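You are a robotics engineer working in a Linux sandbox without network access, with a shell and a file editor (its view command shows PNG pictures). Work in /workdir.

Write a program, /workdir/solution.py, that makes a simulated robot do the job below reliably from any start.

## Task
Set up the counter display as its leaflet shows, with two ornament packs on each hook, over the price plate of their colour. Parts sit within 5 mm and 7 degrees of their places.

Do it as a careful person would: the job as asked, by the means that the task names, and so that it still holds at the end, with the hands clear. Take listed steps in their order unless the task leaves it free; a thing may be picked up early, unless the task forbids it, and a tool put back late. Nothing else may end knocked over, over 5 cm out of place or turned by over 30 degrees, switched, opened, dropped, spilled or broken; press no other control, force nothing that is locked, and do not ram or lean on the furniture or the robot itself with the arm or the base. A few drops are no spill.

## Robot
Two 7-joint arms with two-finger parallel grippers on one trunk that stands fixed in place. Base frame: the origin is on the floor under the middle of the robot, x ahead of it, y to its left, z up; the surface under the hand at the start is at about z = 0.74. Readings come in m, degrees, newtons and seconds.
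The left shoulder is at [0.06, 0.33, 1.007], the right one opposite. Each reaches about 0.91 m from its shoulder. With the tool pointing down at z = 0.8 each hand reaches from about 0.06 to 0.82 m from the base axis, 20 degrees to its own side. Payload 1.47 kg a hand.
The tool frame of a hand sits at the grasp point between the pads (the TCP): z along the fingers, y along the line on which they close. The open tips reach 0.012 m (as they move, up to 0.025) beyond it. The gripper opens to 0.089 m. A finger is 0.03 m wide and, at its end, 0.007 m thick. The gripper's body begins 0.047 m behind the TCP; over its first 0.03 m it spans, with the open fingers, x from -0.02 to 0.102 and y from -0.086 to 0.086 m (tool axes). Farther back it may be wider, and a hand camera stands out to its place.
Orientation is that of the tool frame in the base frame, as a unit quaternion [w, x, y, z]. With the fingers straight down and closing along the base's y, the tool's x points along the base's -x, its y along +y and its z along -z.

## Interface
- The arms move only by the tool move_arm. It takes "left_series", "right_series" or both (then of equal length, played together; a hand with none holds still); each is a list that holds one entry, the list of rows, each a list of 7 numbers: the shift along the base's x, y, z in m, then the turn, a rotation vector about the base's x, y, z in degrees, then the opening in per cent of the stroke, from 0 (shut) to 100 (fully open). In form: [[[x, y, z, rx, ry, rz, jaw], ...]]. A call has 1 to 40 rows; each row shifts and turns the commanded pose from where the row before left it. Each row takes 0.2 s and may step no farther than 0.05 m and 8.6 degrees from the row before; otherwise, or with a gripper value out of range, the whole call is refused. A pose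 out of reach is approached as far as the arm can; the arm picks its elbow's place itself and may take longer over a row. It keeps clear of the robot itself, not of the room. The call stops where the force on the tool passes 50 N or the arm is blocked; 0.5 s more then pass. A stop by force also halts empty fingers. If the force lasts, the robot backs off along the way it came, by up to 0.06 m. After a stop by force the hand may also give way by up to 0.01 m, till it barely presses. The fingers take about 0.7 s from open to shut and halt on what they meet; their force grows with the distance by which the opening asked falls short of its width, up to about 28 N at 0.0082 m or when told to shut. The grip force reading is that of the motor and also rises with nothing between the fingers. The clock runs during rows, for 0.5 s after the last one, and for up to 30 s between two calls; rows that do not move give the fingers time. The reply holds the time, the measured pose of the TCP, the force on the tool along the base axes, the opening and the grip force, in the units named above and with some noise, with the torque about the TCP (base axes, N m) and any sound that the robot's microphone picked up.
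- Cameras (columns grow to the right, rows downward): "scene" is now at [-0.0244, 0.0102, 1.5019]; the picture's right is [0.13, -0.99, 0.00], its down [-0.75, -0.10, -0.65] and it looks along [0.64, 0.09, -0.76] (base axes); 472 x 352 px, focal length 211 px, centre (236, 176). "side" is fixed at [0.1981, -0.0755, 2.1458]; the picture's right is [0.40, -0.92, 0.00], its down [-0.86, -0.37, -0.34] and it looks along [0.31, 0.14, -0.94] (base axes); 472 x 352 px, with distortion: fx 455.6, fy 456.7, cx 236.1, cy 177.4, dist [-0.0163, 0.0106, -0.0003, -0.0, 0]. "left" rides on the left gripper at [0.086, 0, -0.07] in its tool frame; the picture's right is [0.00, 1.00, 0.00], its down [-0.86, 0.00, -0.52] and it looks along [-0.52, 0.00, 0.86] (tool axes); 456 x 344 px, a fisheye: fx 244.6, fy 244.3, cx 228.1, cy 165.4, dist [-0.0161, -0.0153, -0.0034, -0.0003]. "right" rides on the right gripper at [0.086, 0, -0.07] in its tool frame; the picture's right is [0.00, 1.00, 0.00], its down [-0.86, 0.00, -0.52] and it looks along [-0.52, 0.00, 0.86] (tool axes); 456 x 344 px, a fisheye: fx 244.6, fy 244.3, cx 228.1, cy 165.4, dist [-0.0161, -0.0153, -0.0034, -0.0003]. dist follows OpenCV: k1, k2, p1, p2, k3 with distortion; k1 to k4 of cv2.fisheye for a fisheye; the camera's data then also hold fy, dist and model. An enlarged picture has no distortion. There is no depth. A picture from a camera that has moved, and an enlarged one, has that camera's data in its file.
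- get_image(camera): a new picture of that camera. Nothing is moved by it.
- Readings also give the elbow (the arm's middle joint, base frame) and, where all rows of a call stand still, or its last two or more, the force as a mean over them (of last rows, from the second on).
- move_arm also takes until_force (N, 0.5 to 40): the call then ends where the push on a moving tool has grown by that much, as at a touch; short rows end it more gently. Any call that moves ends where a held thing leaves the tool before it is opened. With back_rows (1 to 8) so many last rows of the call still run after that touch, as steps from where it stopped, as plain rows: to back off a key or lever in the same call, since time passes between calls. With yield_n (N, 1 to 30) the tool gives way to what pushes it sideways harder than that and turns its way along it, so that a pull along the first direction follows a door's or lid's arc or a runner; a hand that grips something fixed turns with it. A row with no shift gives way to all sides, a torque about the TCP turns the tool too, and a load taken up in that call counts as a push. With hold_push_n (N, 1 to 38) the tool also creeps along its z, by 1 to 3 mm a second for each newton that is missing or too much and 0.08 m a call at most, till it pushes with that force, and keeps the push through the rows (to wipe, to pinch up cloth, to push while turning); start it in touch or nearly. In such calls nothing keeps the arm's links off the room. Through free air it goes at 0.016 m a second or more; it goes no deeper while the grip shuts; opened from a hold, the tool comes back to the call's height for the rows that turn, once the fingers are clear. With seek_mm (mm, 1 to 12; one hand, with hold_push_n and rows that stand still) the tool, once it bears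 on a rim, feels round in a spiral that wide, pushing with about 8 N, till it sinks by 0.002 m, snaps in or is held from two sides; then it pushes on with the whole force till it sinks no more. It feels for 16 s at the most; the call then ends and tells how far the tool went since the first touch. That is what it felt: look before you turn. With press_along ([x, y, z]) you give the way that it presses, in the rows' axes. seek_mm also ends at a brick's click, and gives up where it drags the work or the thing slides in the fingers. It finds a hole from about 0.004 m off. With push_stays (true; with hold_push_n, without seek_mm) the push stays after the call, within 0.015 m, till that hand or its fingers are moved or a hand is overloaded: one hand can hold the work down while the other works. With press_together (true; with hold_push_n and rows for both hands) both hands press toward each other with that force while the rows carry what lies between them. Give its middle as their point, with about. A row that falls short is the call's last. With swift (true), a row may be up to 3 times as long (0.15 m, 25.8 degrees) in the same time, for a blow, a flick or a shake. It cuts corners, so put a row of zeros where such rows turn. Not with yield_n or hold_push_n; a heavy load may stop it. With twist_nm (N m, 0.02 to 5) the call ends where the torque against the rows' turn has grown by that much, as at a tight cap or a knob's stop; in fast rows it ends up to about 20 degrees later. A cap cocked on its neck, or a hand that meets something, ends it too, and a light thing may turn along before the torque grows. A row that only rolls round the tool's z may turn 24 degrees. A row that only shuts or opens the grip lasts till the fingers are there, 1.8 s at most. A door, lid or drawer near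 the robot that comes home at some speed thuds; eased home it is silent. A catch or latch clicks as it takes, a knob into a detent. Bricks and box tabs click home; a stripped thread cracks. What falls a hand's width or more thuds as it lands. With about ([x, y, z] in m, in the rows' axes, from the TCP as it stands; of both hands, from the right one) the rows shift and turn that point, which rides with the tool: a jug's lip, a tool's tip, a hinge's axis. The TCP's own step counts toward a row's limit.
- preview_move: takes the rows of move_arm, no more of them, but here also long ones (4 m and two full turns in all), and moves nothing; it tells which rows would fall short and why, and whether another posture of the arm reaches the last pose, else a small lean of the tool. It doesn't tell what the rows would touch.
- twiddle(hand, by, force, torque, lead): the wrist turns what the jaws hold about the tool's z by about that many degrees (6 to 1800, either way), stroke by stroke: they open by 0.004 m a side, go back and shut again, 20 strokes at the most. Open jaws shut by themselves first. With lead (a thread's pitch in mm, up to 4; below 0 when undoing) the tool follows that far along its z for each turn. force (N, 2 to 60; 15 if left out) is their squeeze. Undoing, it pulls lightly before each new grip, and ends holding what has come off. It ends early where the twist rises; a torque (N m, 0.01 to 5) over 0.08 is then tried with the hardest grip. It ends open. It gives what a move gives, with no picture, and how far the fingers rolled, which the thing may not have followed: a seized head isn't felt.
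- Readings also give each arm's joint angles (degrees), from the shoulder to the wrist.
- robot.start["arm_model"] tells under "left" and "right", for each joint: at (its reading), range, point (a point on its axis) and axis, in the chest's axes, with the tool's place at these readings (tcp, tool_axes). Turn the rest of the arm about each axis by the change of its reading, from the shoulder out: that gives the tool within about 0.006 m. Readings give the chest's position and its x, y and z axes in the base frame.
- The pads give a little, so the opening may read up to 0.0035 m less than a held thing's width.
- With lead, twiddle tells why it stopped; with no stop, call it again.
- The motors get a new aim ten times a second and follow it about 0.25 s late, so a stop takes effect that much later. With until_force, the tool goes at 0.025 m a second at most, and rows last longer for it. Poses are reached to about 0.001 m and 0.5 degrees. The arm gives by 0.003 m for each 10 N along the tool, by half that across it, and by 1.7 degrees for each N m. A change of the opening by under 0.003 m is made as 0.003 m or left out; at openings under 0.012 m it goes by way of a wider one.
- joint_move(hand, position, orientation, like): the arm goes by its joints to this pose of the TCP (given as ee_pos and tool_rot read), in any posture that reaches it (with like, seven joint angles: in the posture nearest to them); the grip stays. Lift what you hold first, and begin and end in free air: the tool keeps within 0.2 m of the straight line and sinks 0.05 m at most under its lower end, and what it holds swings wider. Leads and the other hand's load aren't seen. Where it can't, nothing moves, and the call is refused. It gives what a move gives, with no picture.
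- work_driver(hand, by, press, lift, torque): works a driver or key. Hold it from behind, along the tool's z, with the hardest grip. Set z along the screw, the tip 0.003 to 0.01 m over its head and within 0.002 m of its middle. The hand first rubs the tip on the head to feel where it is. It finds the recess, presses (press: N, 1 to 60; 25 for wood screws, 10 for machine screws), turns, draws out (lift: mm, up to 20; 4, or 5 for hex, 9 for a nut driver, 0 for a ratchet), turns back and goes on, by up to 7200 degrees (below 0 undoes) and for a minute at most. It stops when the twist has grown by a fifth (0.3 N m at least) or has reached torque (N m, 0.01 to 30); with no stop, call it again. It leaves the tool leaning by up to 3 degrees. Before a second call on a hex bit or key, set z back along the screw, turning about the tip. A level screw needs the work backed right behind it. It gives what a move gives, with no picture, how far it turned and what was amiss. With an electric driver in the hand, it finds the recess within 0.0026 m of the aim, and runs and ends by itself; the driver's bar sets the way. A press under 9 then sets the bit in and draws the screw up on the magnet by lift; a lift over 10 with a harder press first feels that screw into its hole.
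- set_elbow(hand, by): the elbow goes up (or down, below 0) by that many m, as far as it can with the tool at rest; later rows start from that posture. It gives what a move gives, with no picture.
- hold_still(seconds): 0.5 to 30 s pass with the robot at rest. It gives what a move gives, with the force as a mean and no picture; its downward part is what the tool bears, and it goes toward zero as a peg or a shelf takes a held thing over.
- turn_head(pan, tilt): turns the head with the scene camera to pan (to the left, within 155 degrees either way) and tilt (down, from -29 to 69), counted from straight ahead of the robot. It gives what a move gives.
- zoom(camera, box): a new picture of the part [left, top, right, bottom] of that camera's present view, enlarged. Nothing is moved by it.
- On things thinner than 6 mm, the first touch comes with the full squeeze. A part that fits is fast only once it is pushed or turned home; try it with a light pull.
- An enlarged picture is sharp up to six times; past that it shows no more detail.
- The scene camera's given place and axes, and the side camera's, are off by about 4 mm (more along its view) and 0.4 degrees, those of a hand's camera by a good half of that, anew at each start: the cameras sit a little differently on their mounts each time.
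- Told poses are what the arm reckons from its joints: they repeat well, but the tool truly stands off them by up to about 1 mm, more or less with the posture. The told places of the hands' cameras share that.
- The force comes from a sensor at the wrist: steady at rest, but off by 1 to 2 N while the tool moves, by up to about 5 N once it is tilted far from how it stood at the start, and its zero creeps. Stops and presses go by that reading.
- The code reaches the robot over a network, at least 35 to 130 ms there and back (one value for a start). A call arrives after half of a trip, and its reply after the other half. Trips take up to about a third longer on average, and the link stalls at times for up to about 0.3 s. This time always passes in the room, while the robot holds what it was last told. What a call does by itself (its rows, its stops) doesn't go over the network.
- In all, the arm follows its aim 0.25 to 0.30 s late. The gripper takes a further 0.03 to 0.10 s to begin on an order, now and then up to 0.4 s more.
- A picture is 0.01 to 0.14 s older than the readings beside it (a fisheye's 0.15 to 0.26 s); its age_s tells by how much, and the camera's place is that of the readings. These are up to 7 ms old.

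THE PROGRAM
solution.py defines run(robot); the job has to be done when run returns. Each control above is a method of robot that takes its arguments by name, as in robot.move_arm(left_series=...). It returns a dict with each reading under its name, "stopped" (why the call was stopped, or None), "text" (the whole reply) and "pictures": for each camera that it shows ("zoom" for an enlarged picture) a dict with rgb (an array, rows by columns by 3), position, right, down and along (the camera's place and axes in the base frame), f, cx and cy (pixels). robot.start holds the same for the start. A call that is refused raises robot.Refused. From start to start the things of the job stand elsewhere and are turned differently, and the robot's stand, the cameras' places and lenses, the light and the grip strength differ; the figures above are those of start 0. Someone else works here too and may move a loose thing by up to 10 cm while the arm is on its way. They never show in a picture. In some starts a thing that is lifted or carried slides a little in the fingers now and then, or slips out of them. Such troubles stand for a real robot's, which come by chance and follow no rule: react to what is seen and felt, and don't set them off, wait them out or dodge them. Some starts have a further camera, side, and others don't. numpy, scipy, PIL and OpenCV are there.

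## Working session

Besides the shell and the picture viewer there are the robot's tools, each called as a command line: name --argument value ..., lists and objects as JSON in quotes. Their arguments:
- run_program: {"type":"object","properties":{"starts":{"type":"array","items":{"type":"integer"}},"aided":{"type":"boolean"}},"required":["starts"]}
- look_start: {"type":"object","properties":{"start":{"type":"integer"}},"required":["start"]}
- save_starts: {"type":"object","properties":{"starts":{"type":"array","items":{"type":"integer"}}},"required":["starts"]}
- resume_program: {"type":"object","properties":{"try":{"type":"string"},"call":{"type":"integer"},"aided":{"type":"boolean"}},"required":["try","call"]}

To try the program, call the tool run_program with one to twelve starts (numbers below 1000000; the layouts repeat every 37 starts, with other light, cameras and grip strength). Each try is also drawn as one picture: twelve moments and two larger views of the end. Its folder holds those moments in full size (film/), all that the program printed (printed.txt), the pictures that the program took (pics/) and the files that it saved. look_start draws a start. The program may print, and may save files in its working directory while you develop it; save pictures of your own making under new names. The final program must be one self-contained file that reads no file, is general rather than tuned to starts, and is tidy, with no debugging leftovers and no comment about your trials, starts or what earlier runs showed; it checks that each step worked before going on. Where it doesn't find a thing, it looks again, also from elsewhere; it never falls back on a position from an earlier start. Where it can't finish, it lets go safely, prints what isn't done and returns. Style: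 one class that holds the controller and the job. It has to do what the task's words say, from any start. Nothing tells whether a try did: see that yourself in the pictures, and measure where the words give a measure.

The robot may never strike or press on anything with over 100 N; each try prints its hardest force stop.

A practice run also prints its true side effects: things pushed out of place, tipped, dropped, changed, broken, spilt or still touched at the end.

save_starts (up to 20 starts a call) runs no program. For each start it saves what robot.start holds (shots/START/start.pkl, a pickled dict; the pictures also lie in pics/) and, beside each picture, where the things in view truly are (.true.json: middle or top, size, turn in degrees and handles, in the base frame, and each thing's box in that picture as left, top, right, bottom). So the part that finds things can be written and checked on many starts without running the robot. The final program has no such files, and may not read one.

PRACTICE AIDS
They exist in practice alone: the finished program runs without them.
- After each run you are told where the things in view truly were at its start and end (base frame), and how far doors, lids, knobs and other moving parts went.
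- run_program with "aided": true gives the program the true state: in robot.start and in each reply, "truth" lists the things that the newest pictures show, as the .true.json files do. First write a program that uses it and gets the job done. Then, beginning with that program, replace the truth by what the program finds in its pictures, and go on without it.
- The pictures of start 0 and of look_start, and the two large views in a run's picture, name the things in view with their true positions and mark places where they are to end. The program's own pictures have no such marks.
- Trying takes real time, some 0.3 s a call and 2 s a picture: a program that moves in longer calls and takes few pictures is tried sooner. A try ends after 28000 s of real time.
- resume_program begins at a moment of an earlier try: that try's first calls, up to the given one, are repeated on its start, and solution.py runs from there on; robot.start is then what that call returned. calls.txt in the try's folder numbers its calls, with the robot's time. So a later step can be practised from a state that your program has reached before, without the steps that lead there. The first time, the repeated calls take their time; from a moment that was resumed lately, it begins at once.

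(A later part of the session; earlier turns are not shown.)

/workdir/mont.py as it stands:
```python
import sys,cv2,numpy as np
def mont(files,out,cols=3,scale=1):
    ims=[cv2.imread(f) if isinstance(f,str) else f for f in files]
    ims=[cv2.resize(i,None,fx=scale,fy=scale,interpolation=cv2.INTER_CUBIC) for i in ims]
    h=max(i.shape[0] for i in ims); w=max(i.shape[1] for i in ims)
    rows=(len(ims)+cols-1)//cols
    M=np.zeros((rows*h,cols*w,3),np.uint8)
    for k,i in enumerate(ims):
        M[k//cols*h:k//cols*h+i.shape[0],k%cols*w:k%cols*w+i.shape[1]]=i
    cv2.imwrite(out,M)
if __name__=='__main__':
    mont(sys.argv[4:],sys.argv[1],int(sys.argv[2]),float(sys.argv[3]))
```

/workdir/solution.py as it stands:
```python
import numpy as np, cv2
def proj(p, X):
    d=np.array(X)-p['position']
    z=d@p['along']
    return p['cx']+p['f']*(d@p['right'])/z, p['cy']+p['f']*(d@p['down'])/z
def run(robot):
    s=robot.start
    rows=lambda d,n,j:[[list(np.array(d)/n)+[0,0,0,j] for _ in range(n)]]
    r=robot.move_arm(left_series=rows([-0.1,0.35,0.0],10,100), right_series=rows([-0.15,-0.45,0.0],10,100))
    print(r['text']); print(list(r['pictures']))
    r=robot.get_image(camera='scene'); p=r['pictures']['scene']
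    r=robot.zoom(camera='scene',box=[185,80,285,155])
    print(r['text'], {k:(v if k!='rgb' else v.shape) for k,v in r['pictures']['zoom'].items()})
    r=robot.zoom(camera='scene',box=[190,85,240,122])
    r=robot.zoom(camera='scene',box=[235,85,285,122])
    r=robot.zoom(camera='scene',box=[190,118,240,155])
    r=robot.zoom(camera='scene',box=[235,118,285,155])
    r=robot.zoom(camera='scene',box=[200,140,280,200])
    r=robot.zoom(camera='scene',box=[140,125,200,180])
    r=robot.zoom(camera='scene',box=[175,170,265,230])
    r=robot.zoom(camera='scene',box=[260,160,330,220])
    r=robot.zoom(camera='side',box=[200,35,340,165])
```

View /workdir/v/a.png

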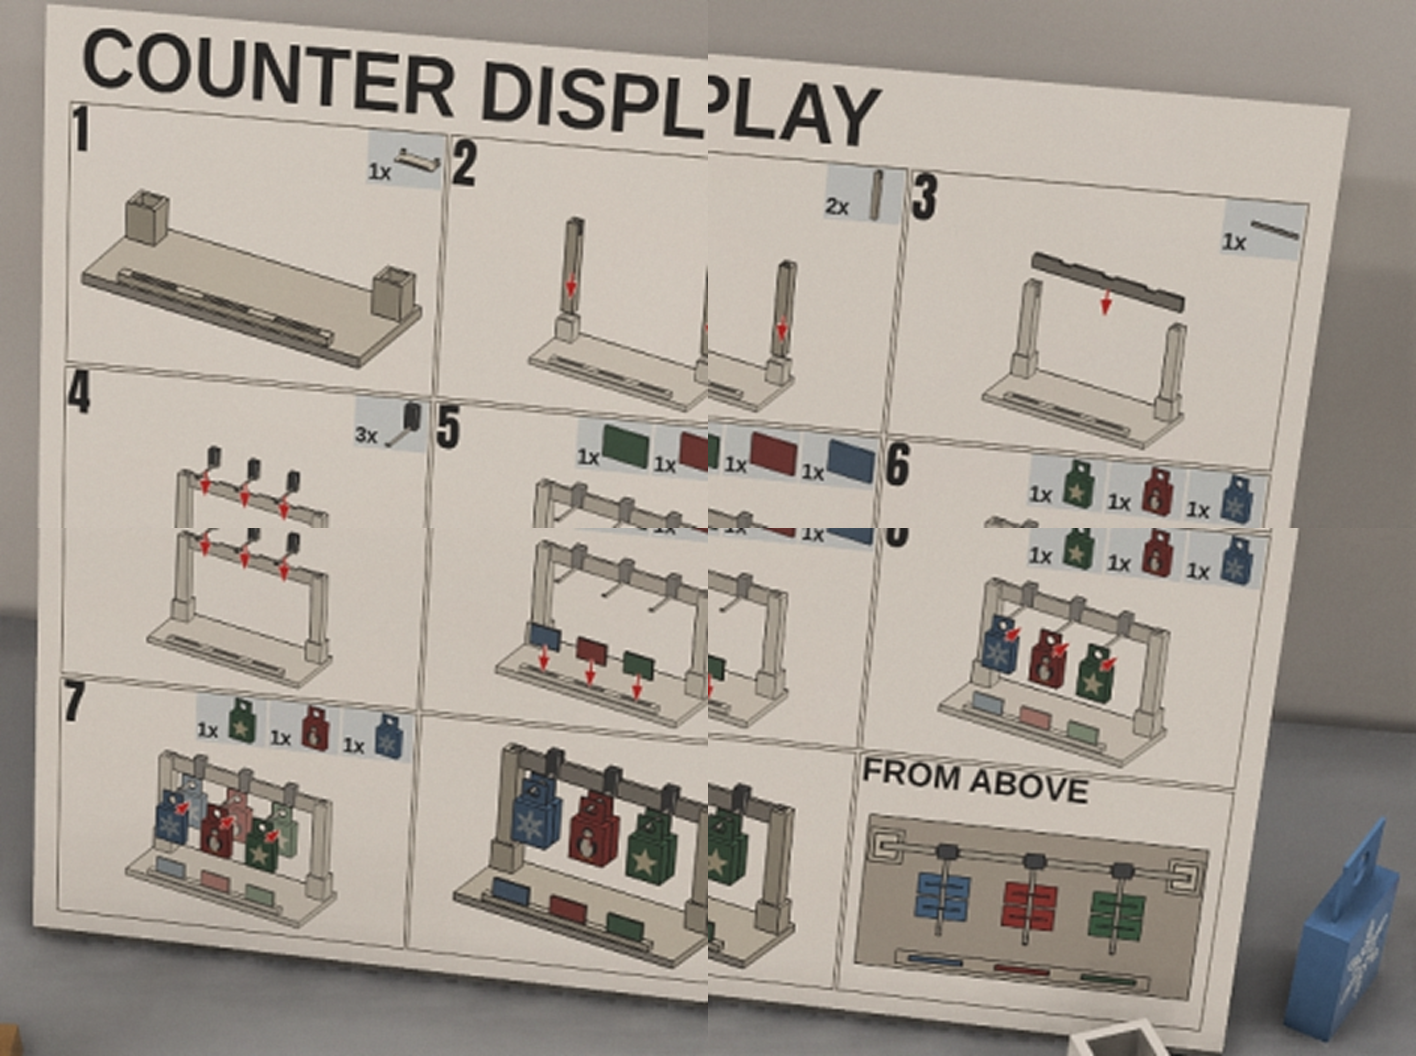

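View /workdir/v/b.png

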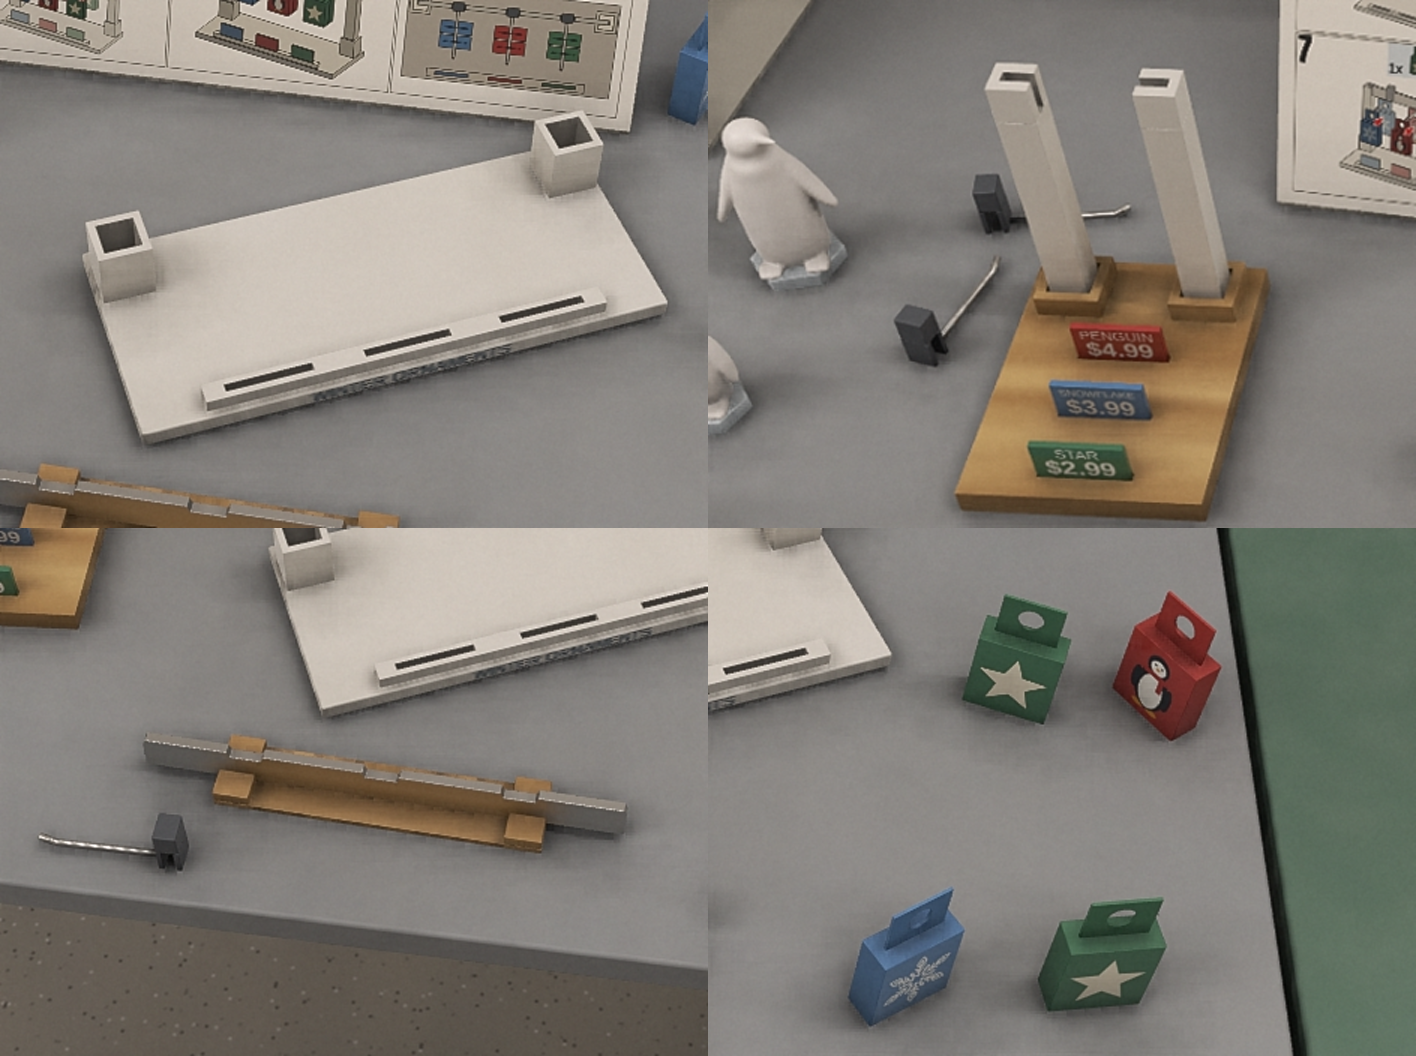

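View /workdir/v/c.png

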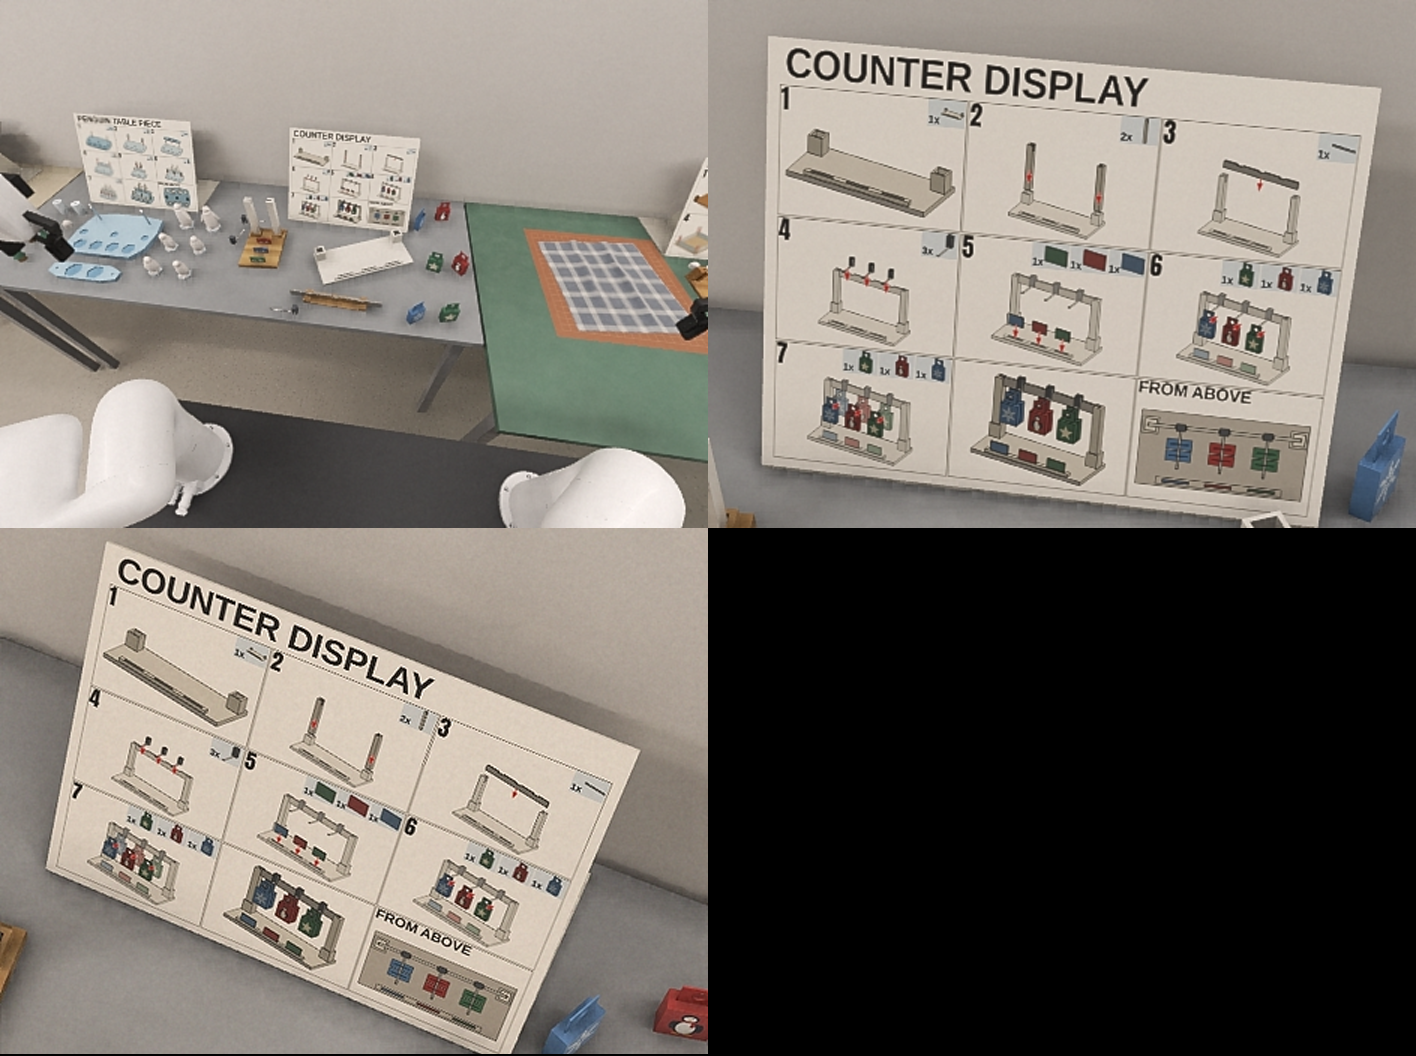

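```bash
cd /workdir; python3 - <<'E'
from mont import mont
import pickle,cv2
for k in range(0,37,12):
    ims=[]
    for s in range(k,min(k+12,37)):
        st=pickle.load(open(f'shots/{s}/start.pkl','rb'))
        im=st['pictures']['side']['rgb'][:,:,::-1].copy()
        cv2.putText(im,str(s),(5,25),0,0.9,(0,0,255),2)
        ims.append(im)
    mont(ims,f'v/side{k}.png',4,1)
E
```

```text
(no output)
```

View /workdir/v/side0.png

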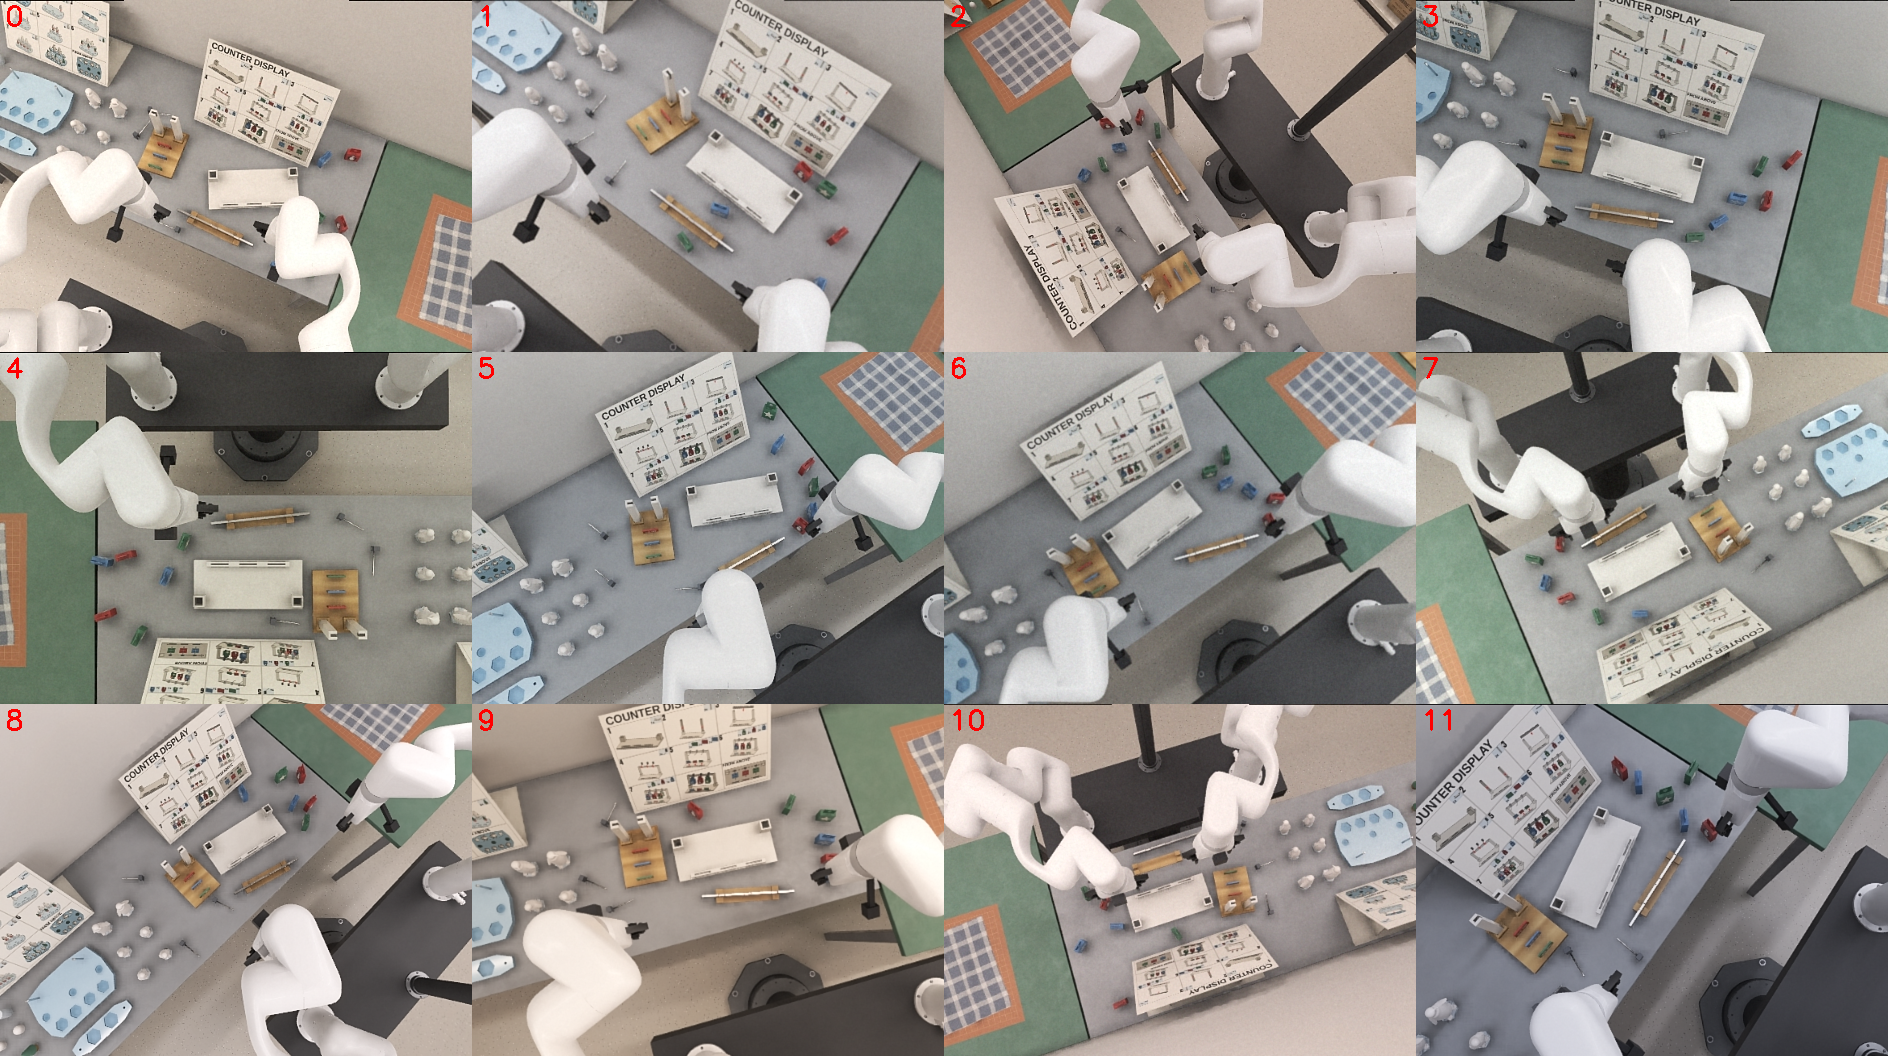

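View /workdir/v/side12.png

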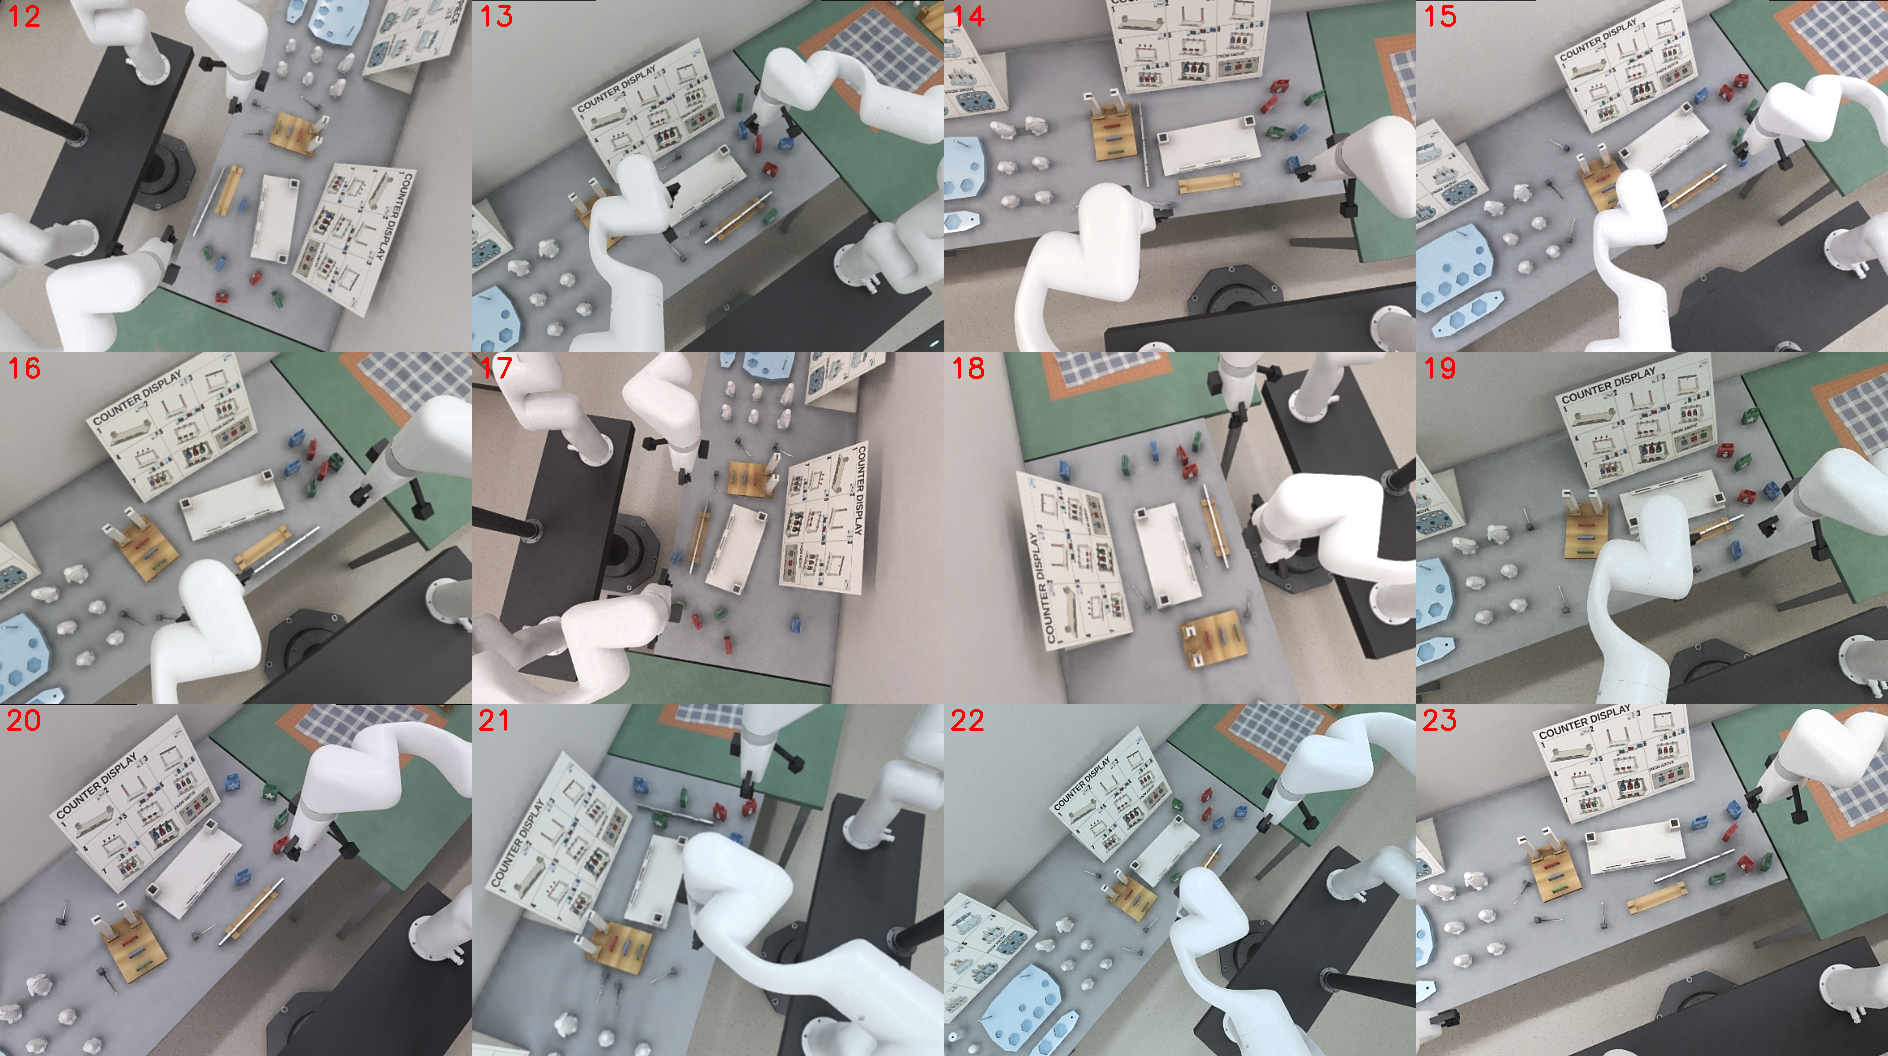

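View /workdir/v/side24.png

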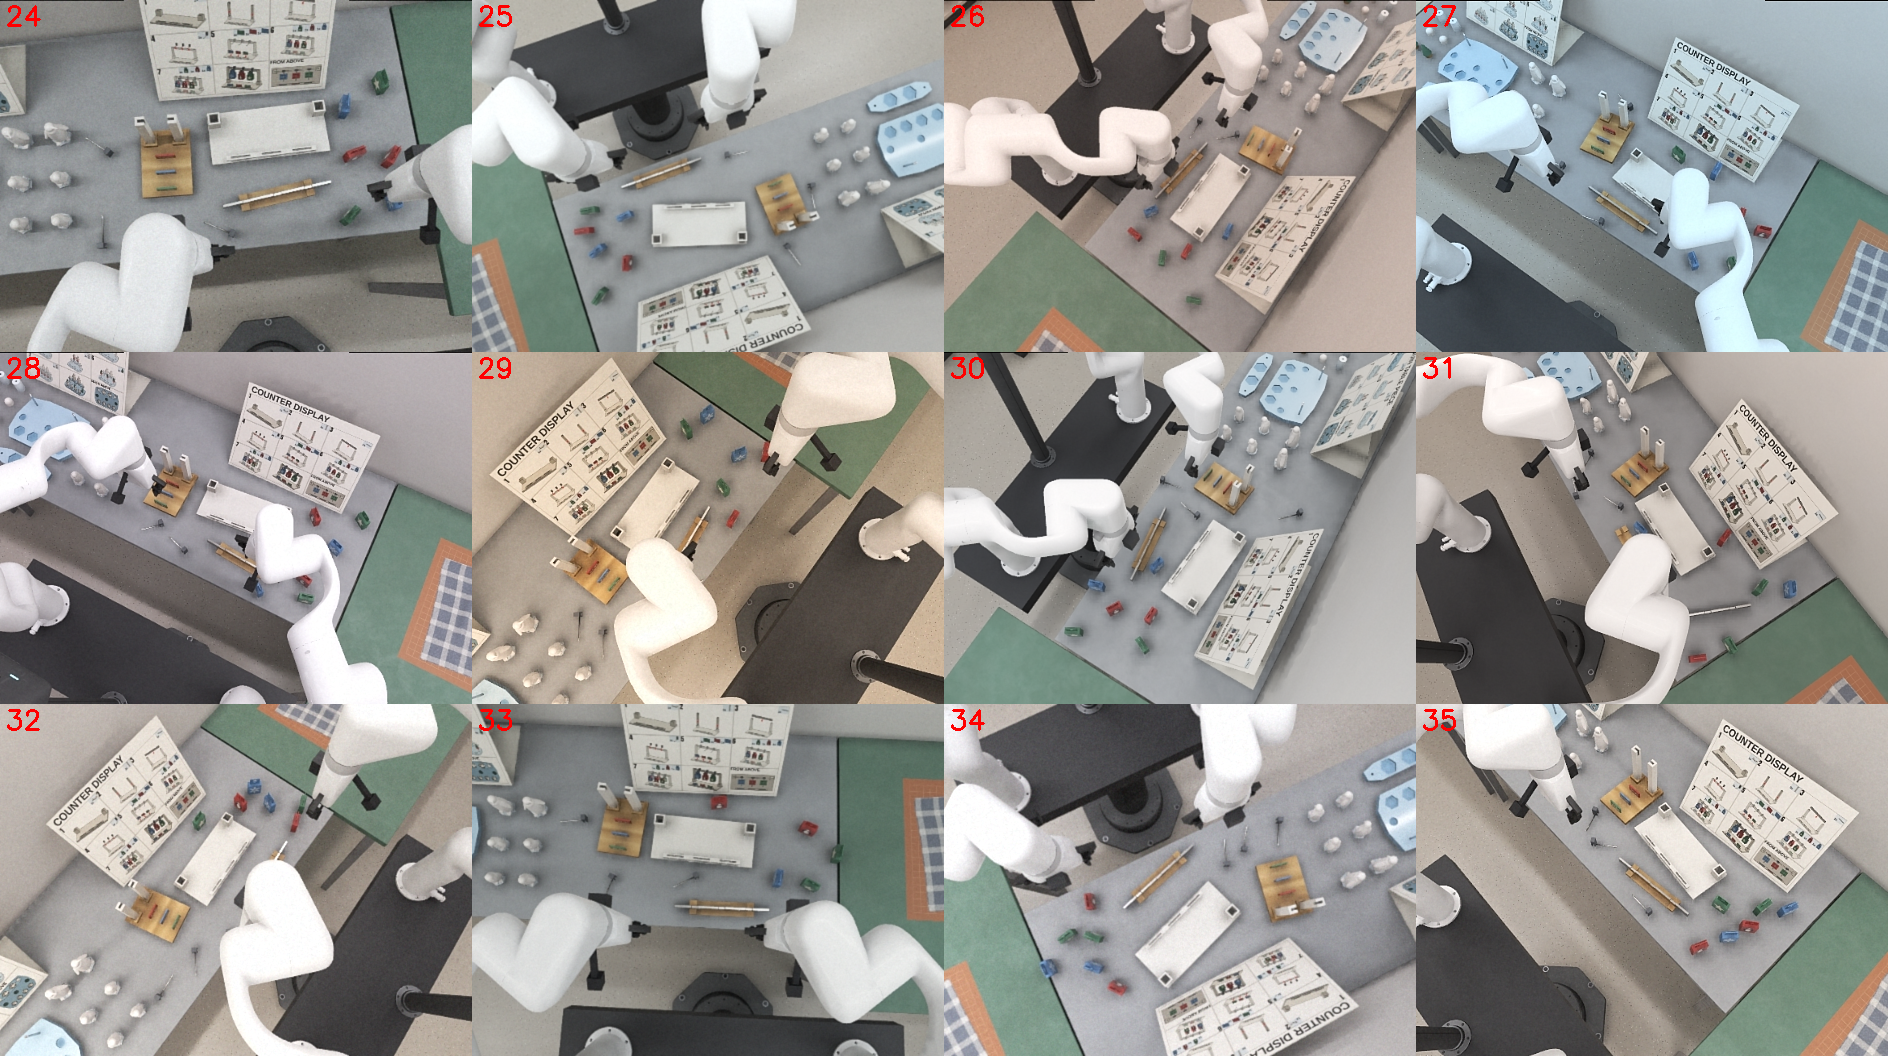

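look_start --start 21

```text
time_s: 0.0
left_ee_pos: [0.4231, 0.1889, 1.0785]
left_tool_rot: [0.001, -0.002, 1.0, 0.0]
left_contact_force: [0.0, 0.0, 0.0]
left_ft_torque: [0.0, 0.0, 0.0]
left_opening: 0.0889
left_gripper_force: 0.1
left_joint angles: [38.5, -18.0, -14.4, 116.4, -4.5, 81.0, -154.4]
left_elbow: [0.0349, 0.3661, 1.3008]
right_ee_pos: [0.4281, -0.1756, 1.0646]
right_tool_rot: [0.001, 0.0, 1.0, 0.0]
right_contact_force: [0.0, 0.0, 0.0]
right_ft_torque: [0.0, 0.0, 0.0]
right_opening: 0.0889
right_gripper_force: 0.1
right_joint angles: [83.6, -26.3, -48.9, 116.2, -19.8, 82.3, -139.3]
right_elbow: [0.088, -0.4332, 1.2851]
chest position: [-0.0001, 0.0002, 1.007]
chest axes: [[1.0, 0.0004, 0.0], [-0.0004, 1.0, 0.0], [0.0, 0.0, 1.0]]
head pan, tilt: [1.1, 49.2]
pictures: runs/004_start21/pics/000_scene.png, runs/004_start21/pics/000_right.png, runs/004_start21/pics/000_left.png, runs/004_start21/pics/000_side.png
```

```bash
cd /workdir; python3 mont.py v/a.png 3 1.4 shots/19/pics/000_{scene,left,right}.png shots/21/pics/000_{scene,left,right}.png
```

```text
(no output)
```

View /workdir/v/a.png

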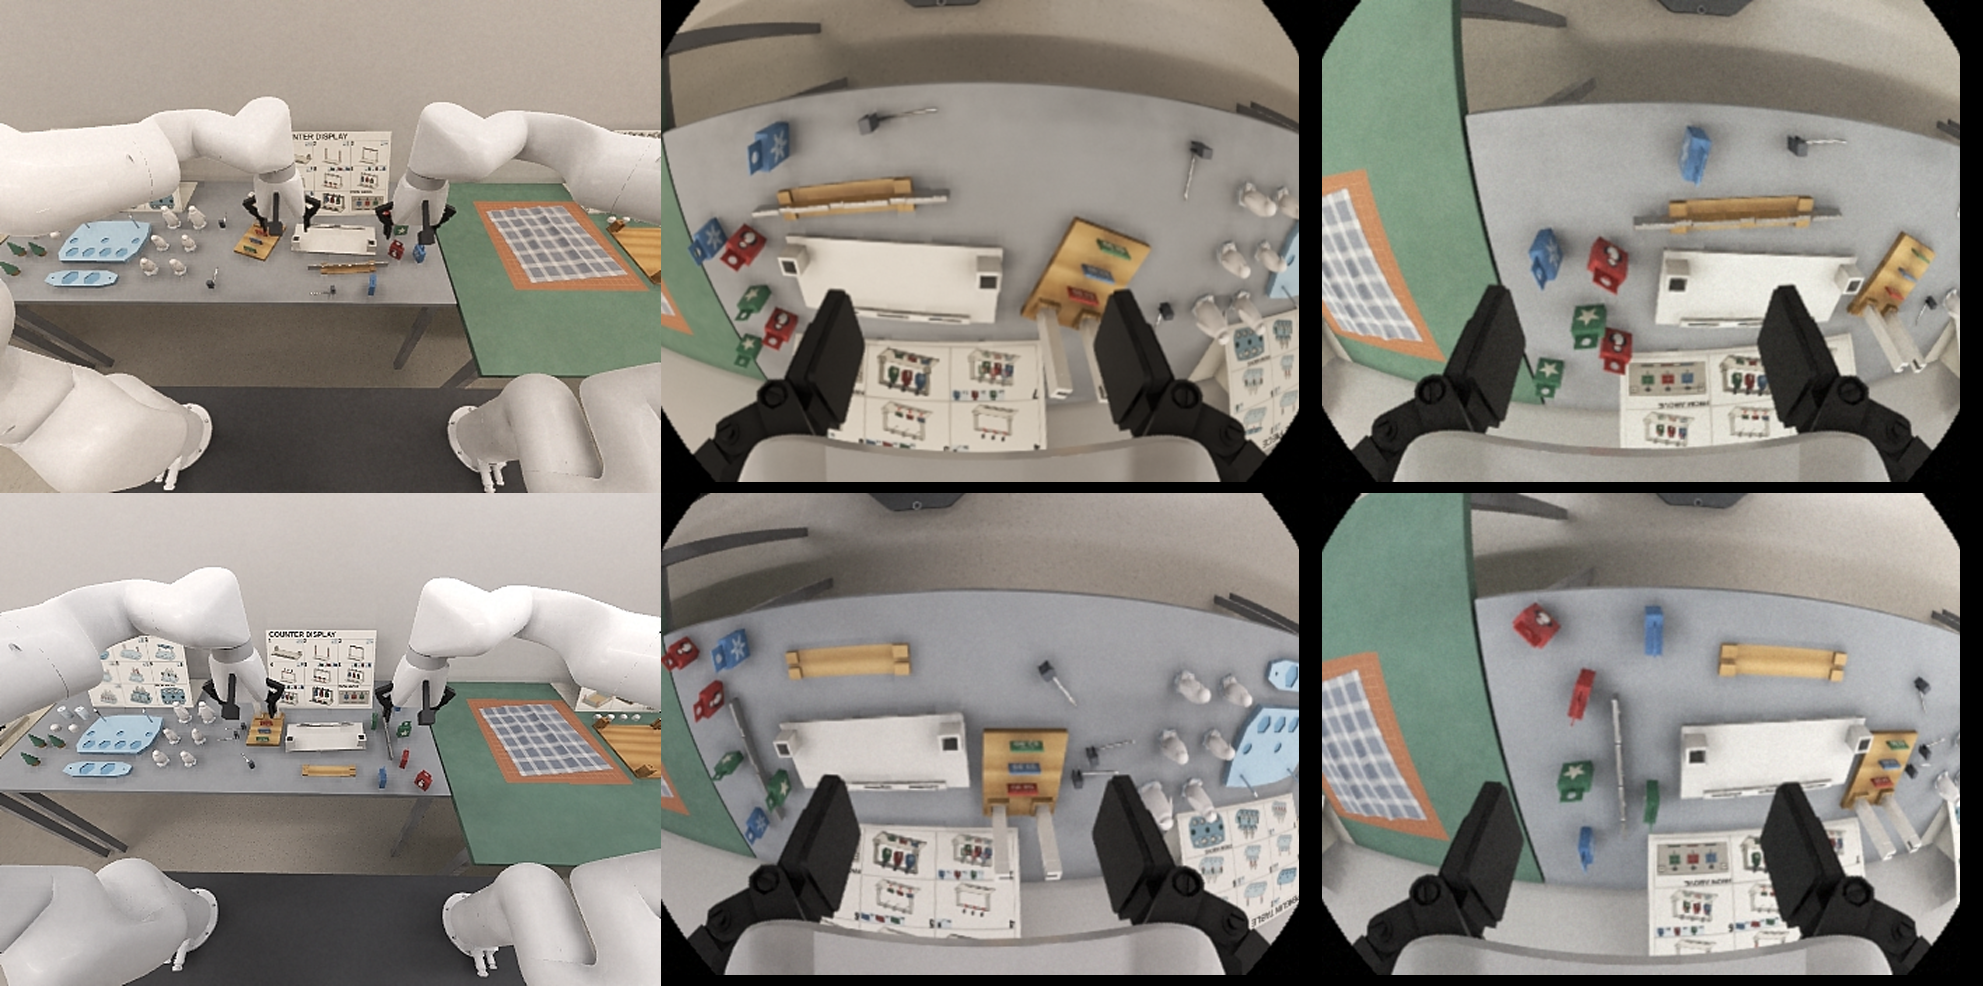

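View /workdir/runs/003_start0/film.png

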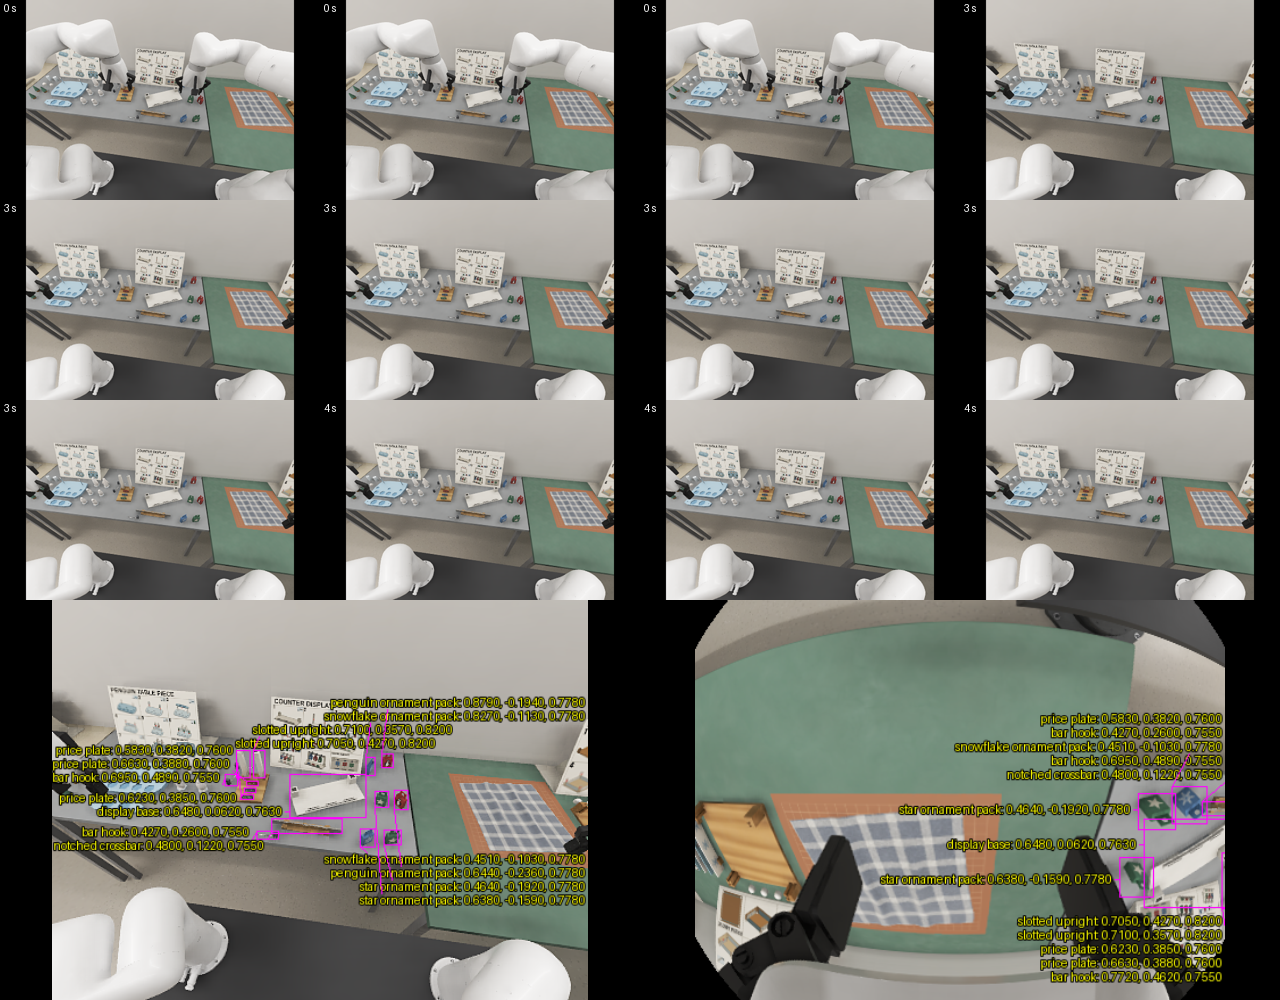

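```bash
cd /workdir; mkdir -p dev; cat > dev/base_lib.py <<'E'
import numpy as np, cv2, pickle
from scipy.spatial.transform import Rotation as Rot
def Rz(d): return Rot.from_euler('z',d,degrees=True).as_matrix()
def Ry(d): return Rot.from_euler('y',d,degrees=True).as_matrix()
def Rx(d): return Rot.from_euler('x',d,degrees=True).as_matrix()
def q2R(q): return Rot.from_quat([q[1],q[2],q[3],q[0]]).as_matrix()
DOWN=np.diag([-1.,1,-1])
def tool(yaw,tilt=0): return Rz(yaw)@Ry(-tilt)@DOWN
CAM=np.array([0.086,0,-0.07]); ALONG=np.array([-0.516,0,0.857])
def project(p,X):
    d=np.atleast_2d(X)-p['position']
    x,y,z=d@p['right'],d@p['down'],d@p['along']
    if p.get('model')=='fisheye':
        r=np.hypot(x,y)+1e-12; t=np.arctan2(r,z); k=p['dist']
        td=t*(1+k[0]*t**2+k[1]*t**4+k[2]*t**6+k[3]*t**8)
        return np.c_[p['cx']+p['f']*td*x/r,p['cy']+p['fy']*td*y/r]
    return np.c_[p['cx']+p['f']*x/z,p['cy']+p.get('fy',p['f'])*y/z]
class Ex:
    def __init__(s,robot):
        s.r=robot; s.last=robot.start; s.shots=[]
        s.cmd={h:(np.array(s.last[h+'_ee_pos']),q2R(s.last[h+'_tool_rot'])) for h in('left','right')}
        s.jaw={'left':100,'right':100}
        s.lens={h:robot.start['pictures'][h] for h in('left','right','scene') if h in robot.start['pictures']}
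    def go(s,h,p,R=None,jaw=None,step=0.04,settle=2,**kw):
        p0,R0=s.cmd[h]; R=R0 if R is None else R; p=np.array(p,float)
        if jaw is not None: s.jaw[h]=jaw
        w=Rot.from_matrix(R@R0.T).as_rotvec(degrees=True)
        n=int(max(1,np.ceil(np.linalg.norm(p-p0)/step),np.ceil(np.linalg.norm(w)/8)))
        rows=[list((p-p0)/n)+list(w/n)+[s.jaw[h]]]*n+[[0]*6+[s.jaw[h]]]*settle
        for i in range(0,len(rows),40):
            s.last=s.r.move_arm(**{h+'_series':[rows[i:i+40]]},**kw)
        pm=np.array(s.last[h+'_ee_pos']); Rm=q2R(s.last[h+'_tool_rot'])
        e=np.linalg.norm(pm-p); a=np.degrees(Rot.from_matrix(Rm@R.T).magnitude())
        print(h,'go',np.round(p,4),'err %.4f %.2f'%(e,a),s.last['stopped'],s.last[h+'_joint angles'],s.last[h+'_contact_force'],s.last[h+'_opening'],s.last[h+'_gripper_force'])
        s.cmd[h]=(p,R) if (e<0.003 and a<1.5 and not s.last['stopped']) else (pm,Rm)
        if e>=0.003 or a>=1.5: print(s.last['text'])
    def cam(s,h):
        if h=='scene': return s.lens[h]
        p=np.array(s.last[h+'_ee_pos']); R=q2R(s.last[h+'_tool_rot'])
        c=dict(s.lens[h]); al=R@ALONG; ri=R@[0,1,0]
        c.update(position=p+R@CAM,along=al,right=ri,down=np.cross(al,ri)); return c
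    def shot(s,h,X,zoom,tag=''):
        c=s.cam(h); u,v=project(c,X)[0]; H,W=c['rgb'].shape[:2]
        w,hh=W/zoom/2,H/zoom/2
        u=np.clip(u,w,W-w); v=np.clip(v,hh,H-hh)
        r=s.r.zoom(camera=h,box=[float(u-w),float(v-hh),float(u+w),float(v+hh)])
        p=dict(r['pictures']['zoom']); p.update(cam=h,tag=tag,state={k:v for k,v in s.last.items() if k not in('pictures','text')})
        print('shot',len(s.shots),tag,r['text'],{k:v for k,v in p.items() if k not in('rgb','state')})
        s.shots.append(p); return p
    def view(s,h,X,yaw,tilt,dist,jaw=None):
        R=tool(yaw,tilt); c=np.array(X)-dist*(R@ALONG)
        s.go(h,c-R@CAM,R,jaw)
    def save(s): pickle.dump(s.shots,open('shots.pkl','wb'))
E
cat > dev/ex1.py <<'E'
def run(robot):
    e=Ex(robot)
    e.go('right',[0.35,-0.45,1.05])
    X=np.array([0.648,0.062,0.76])
    for yaw,tilt,d in[(0,0,0.38),(26,-20,0.33),(70,0,0.33)]:
        e.view('left',X,yaw,tilt,d)
        e.shot('left',X,2,'base')
        for loc in([-0.127,0.047,0.02],[0.127,0.047,0.02],[-0.07,-0.05,-0.005],[0.07,-0.05,-0.005]):
            e.shot('left',X+Rz(-64)@loc,5,'base')
    e.go('left',[0.45,0.3,1.05],tool(0))
    H=np.array([0.427,0.26,0.755])
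    for yaw,tilt,d in[(0,0,0.2),(0,25,0.22),(90,10,0.22),(135,0,0.22),(180,-25,0.22)]:
        e.view('left',H,yaw,tilt,d); e.shot('left',H,3.5,'hook'); e.shot('left',H+[0,-0.03,0],6,'hook')
    e.go('left',[0.45,0.3,1.05],tool(90))
    e.go('left',[0.45,0.3,1.05],tool(0))
    B=np.array([0.48,0.122,0.755])
    for yaw,tilt,d in[(0,20,0.28),(0,-25,0.28)]:
        e.view('left',B,yaw,tilt,d); e.shot('left',B,1.7,'bar')
        for dy in(-0.1,0,0.1): e.shot('left',B+[0,dy,0],4.5,'bar')
    U=np.array([0.707,0.392,0.85])
    for yaw,tilt,d in[(0,15,0.27),(50,0,0.27),(0,-12,0.25)]:
        e.view('left',U,yaw,tilt,d); e.shot('left',U+[-0.04,0,-0.04],2,'rack'); e.shot('left',U+[0,0,0.04],4,'uptop');e.shot('left',[0.707,0.392,0.76],4.5,'upfoot'); e.shot('left',[0.62,0.385,0.76],3.5,'plates')
    e.go('left',[0.4,0.4,1.05],tool(0))
    P=np.array([0.464,-0.192,0.778])
    for yaw,tilt,d in[(13,25,0.22),(-40,10,0.22),(-77,10,0.22),(-10,-25,0.22)]:
        e.view('right',P,yaw,tilt,d); e.shot('right',P,4,'pack')
    e.save()
E
cat dev/base_lib.py dev/ex1.py > solution.py
```

```text
(no output)
```

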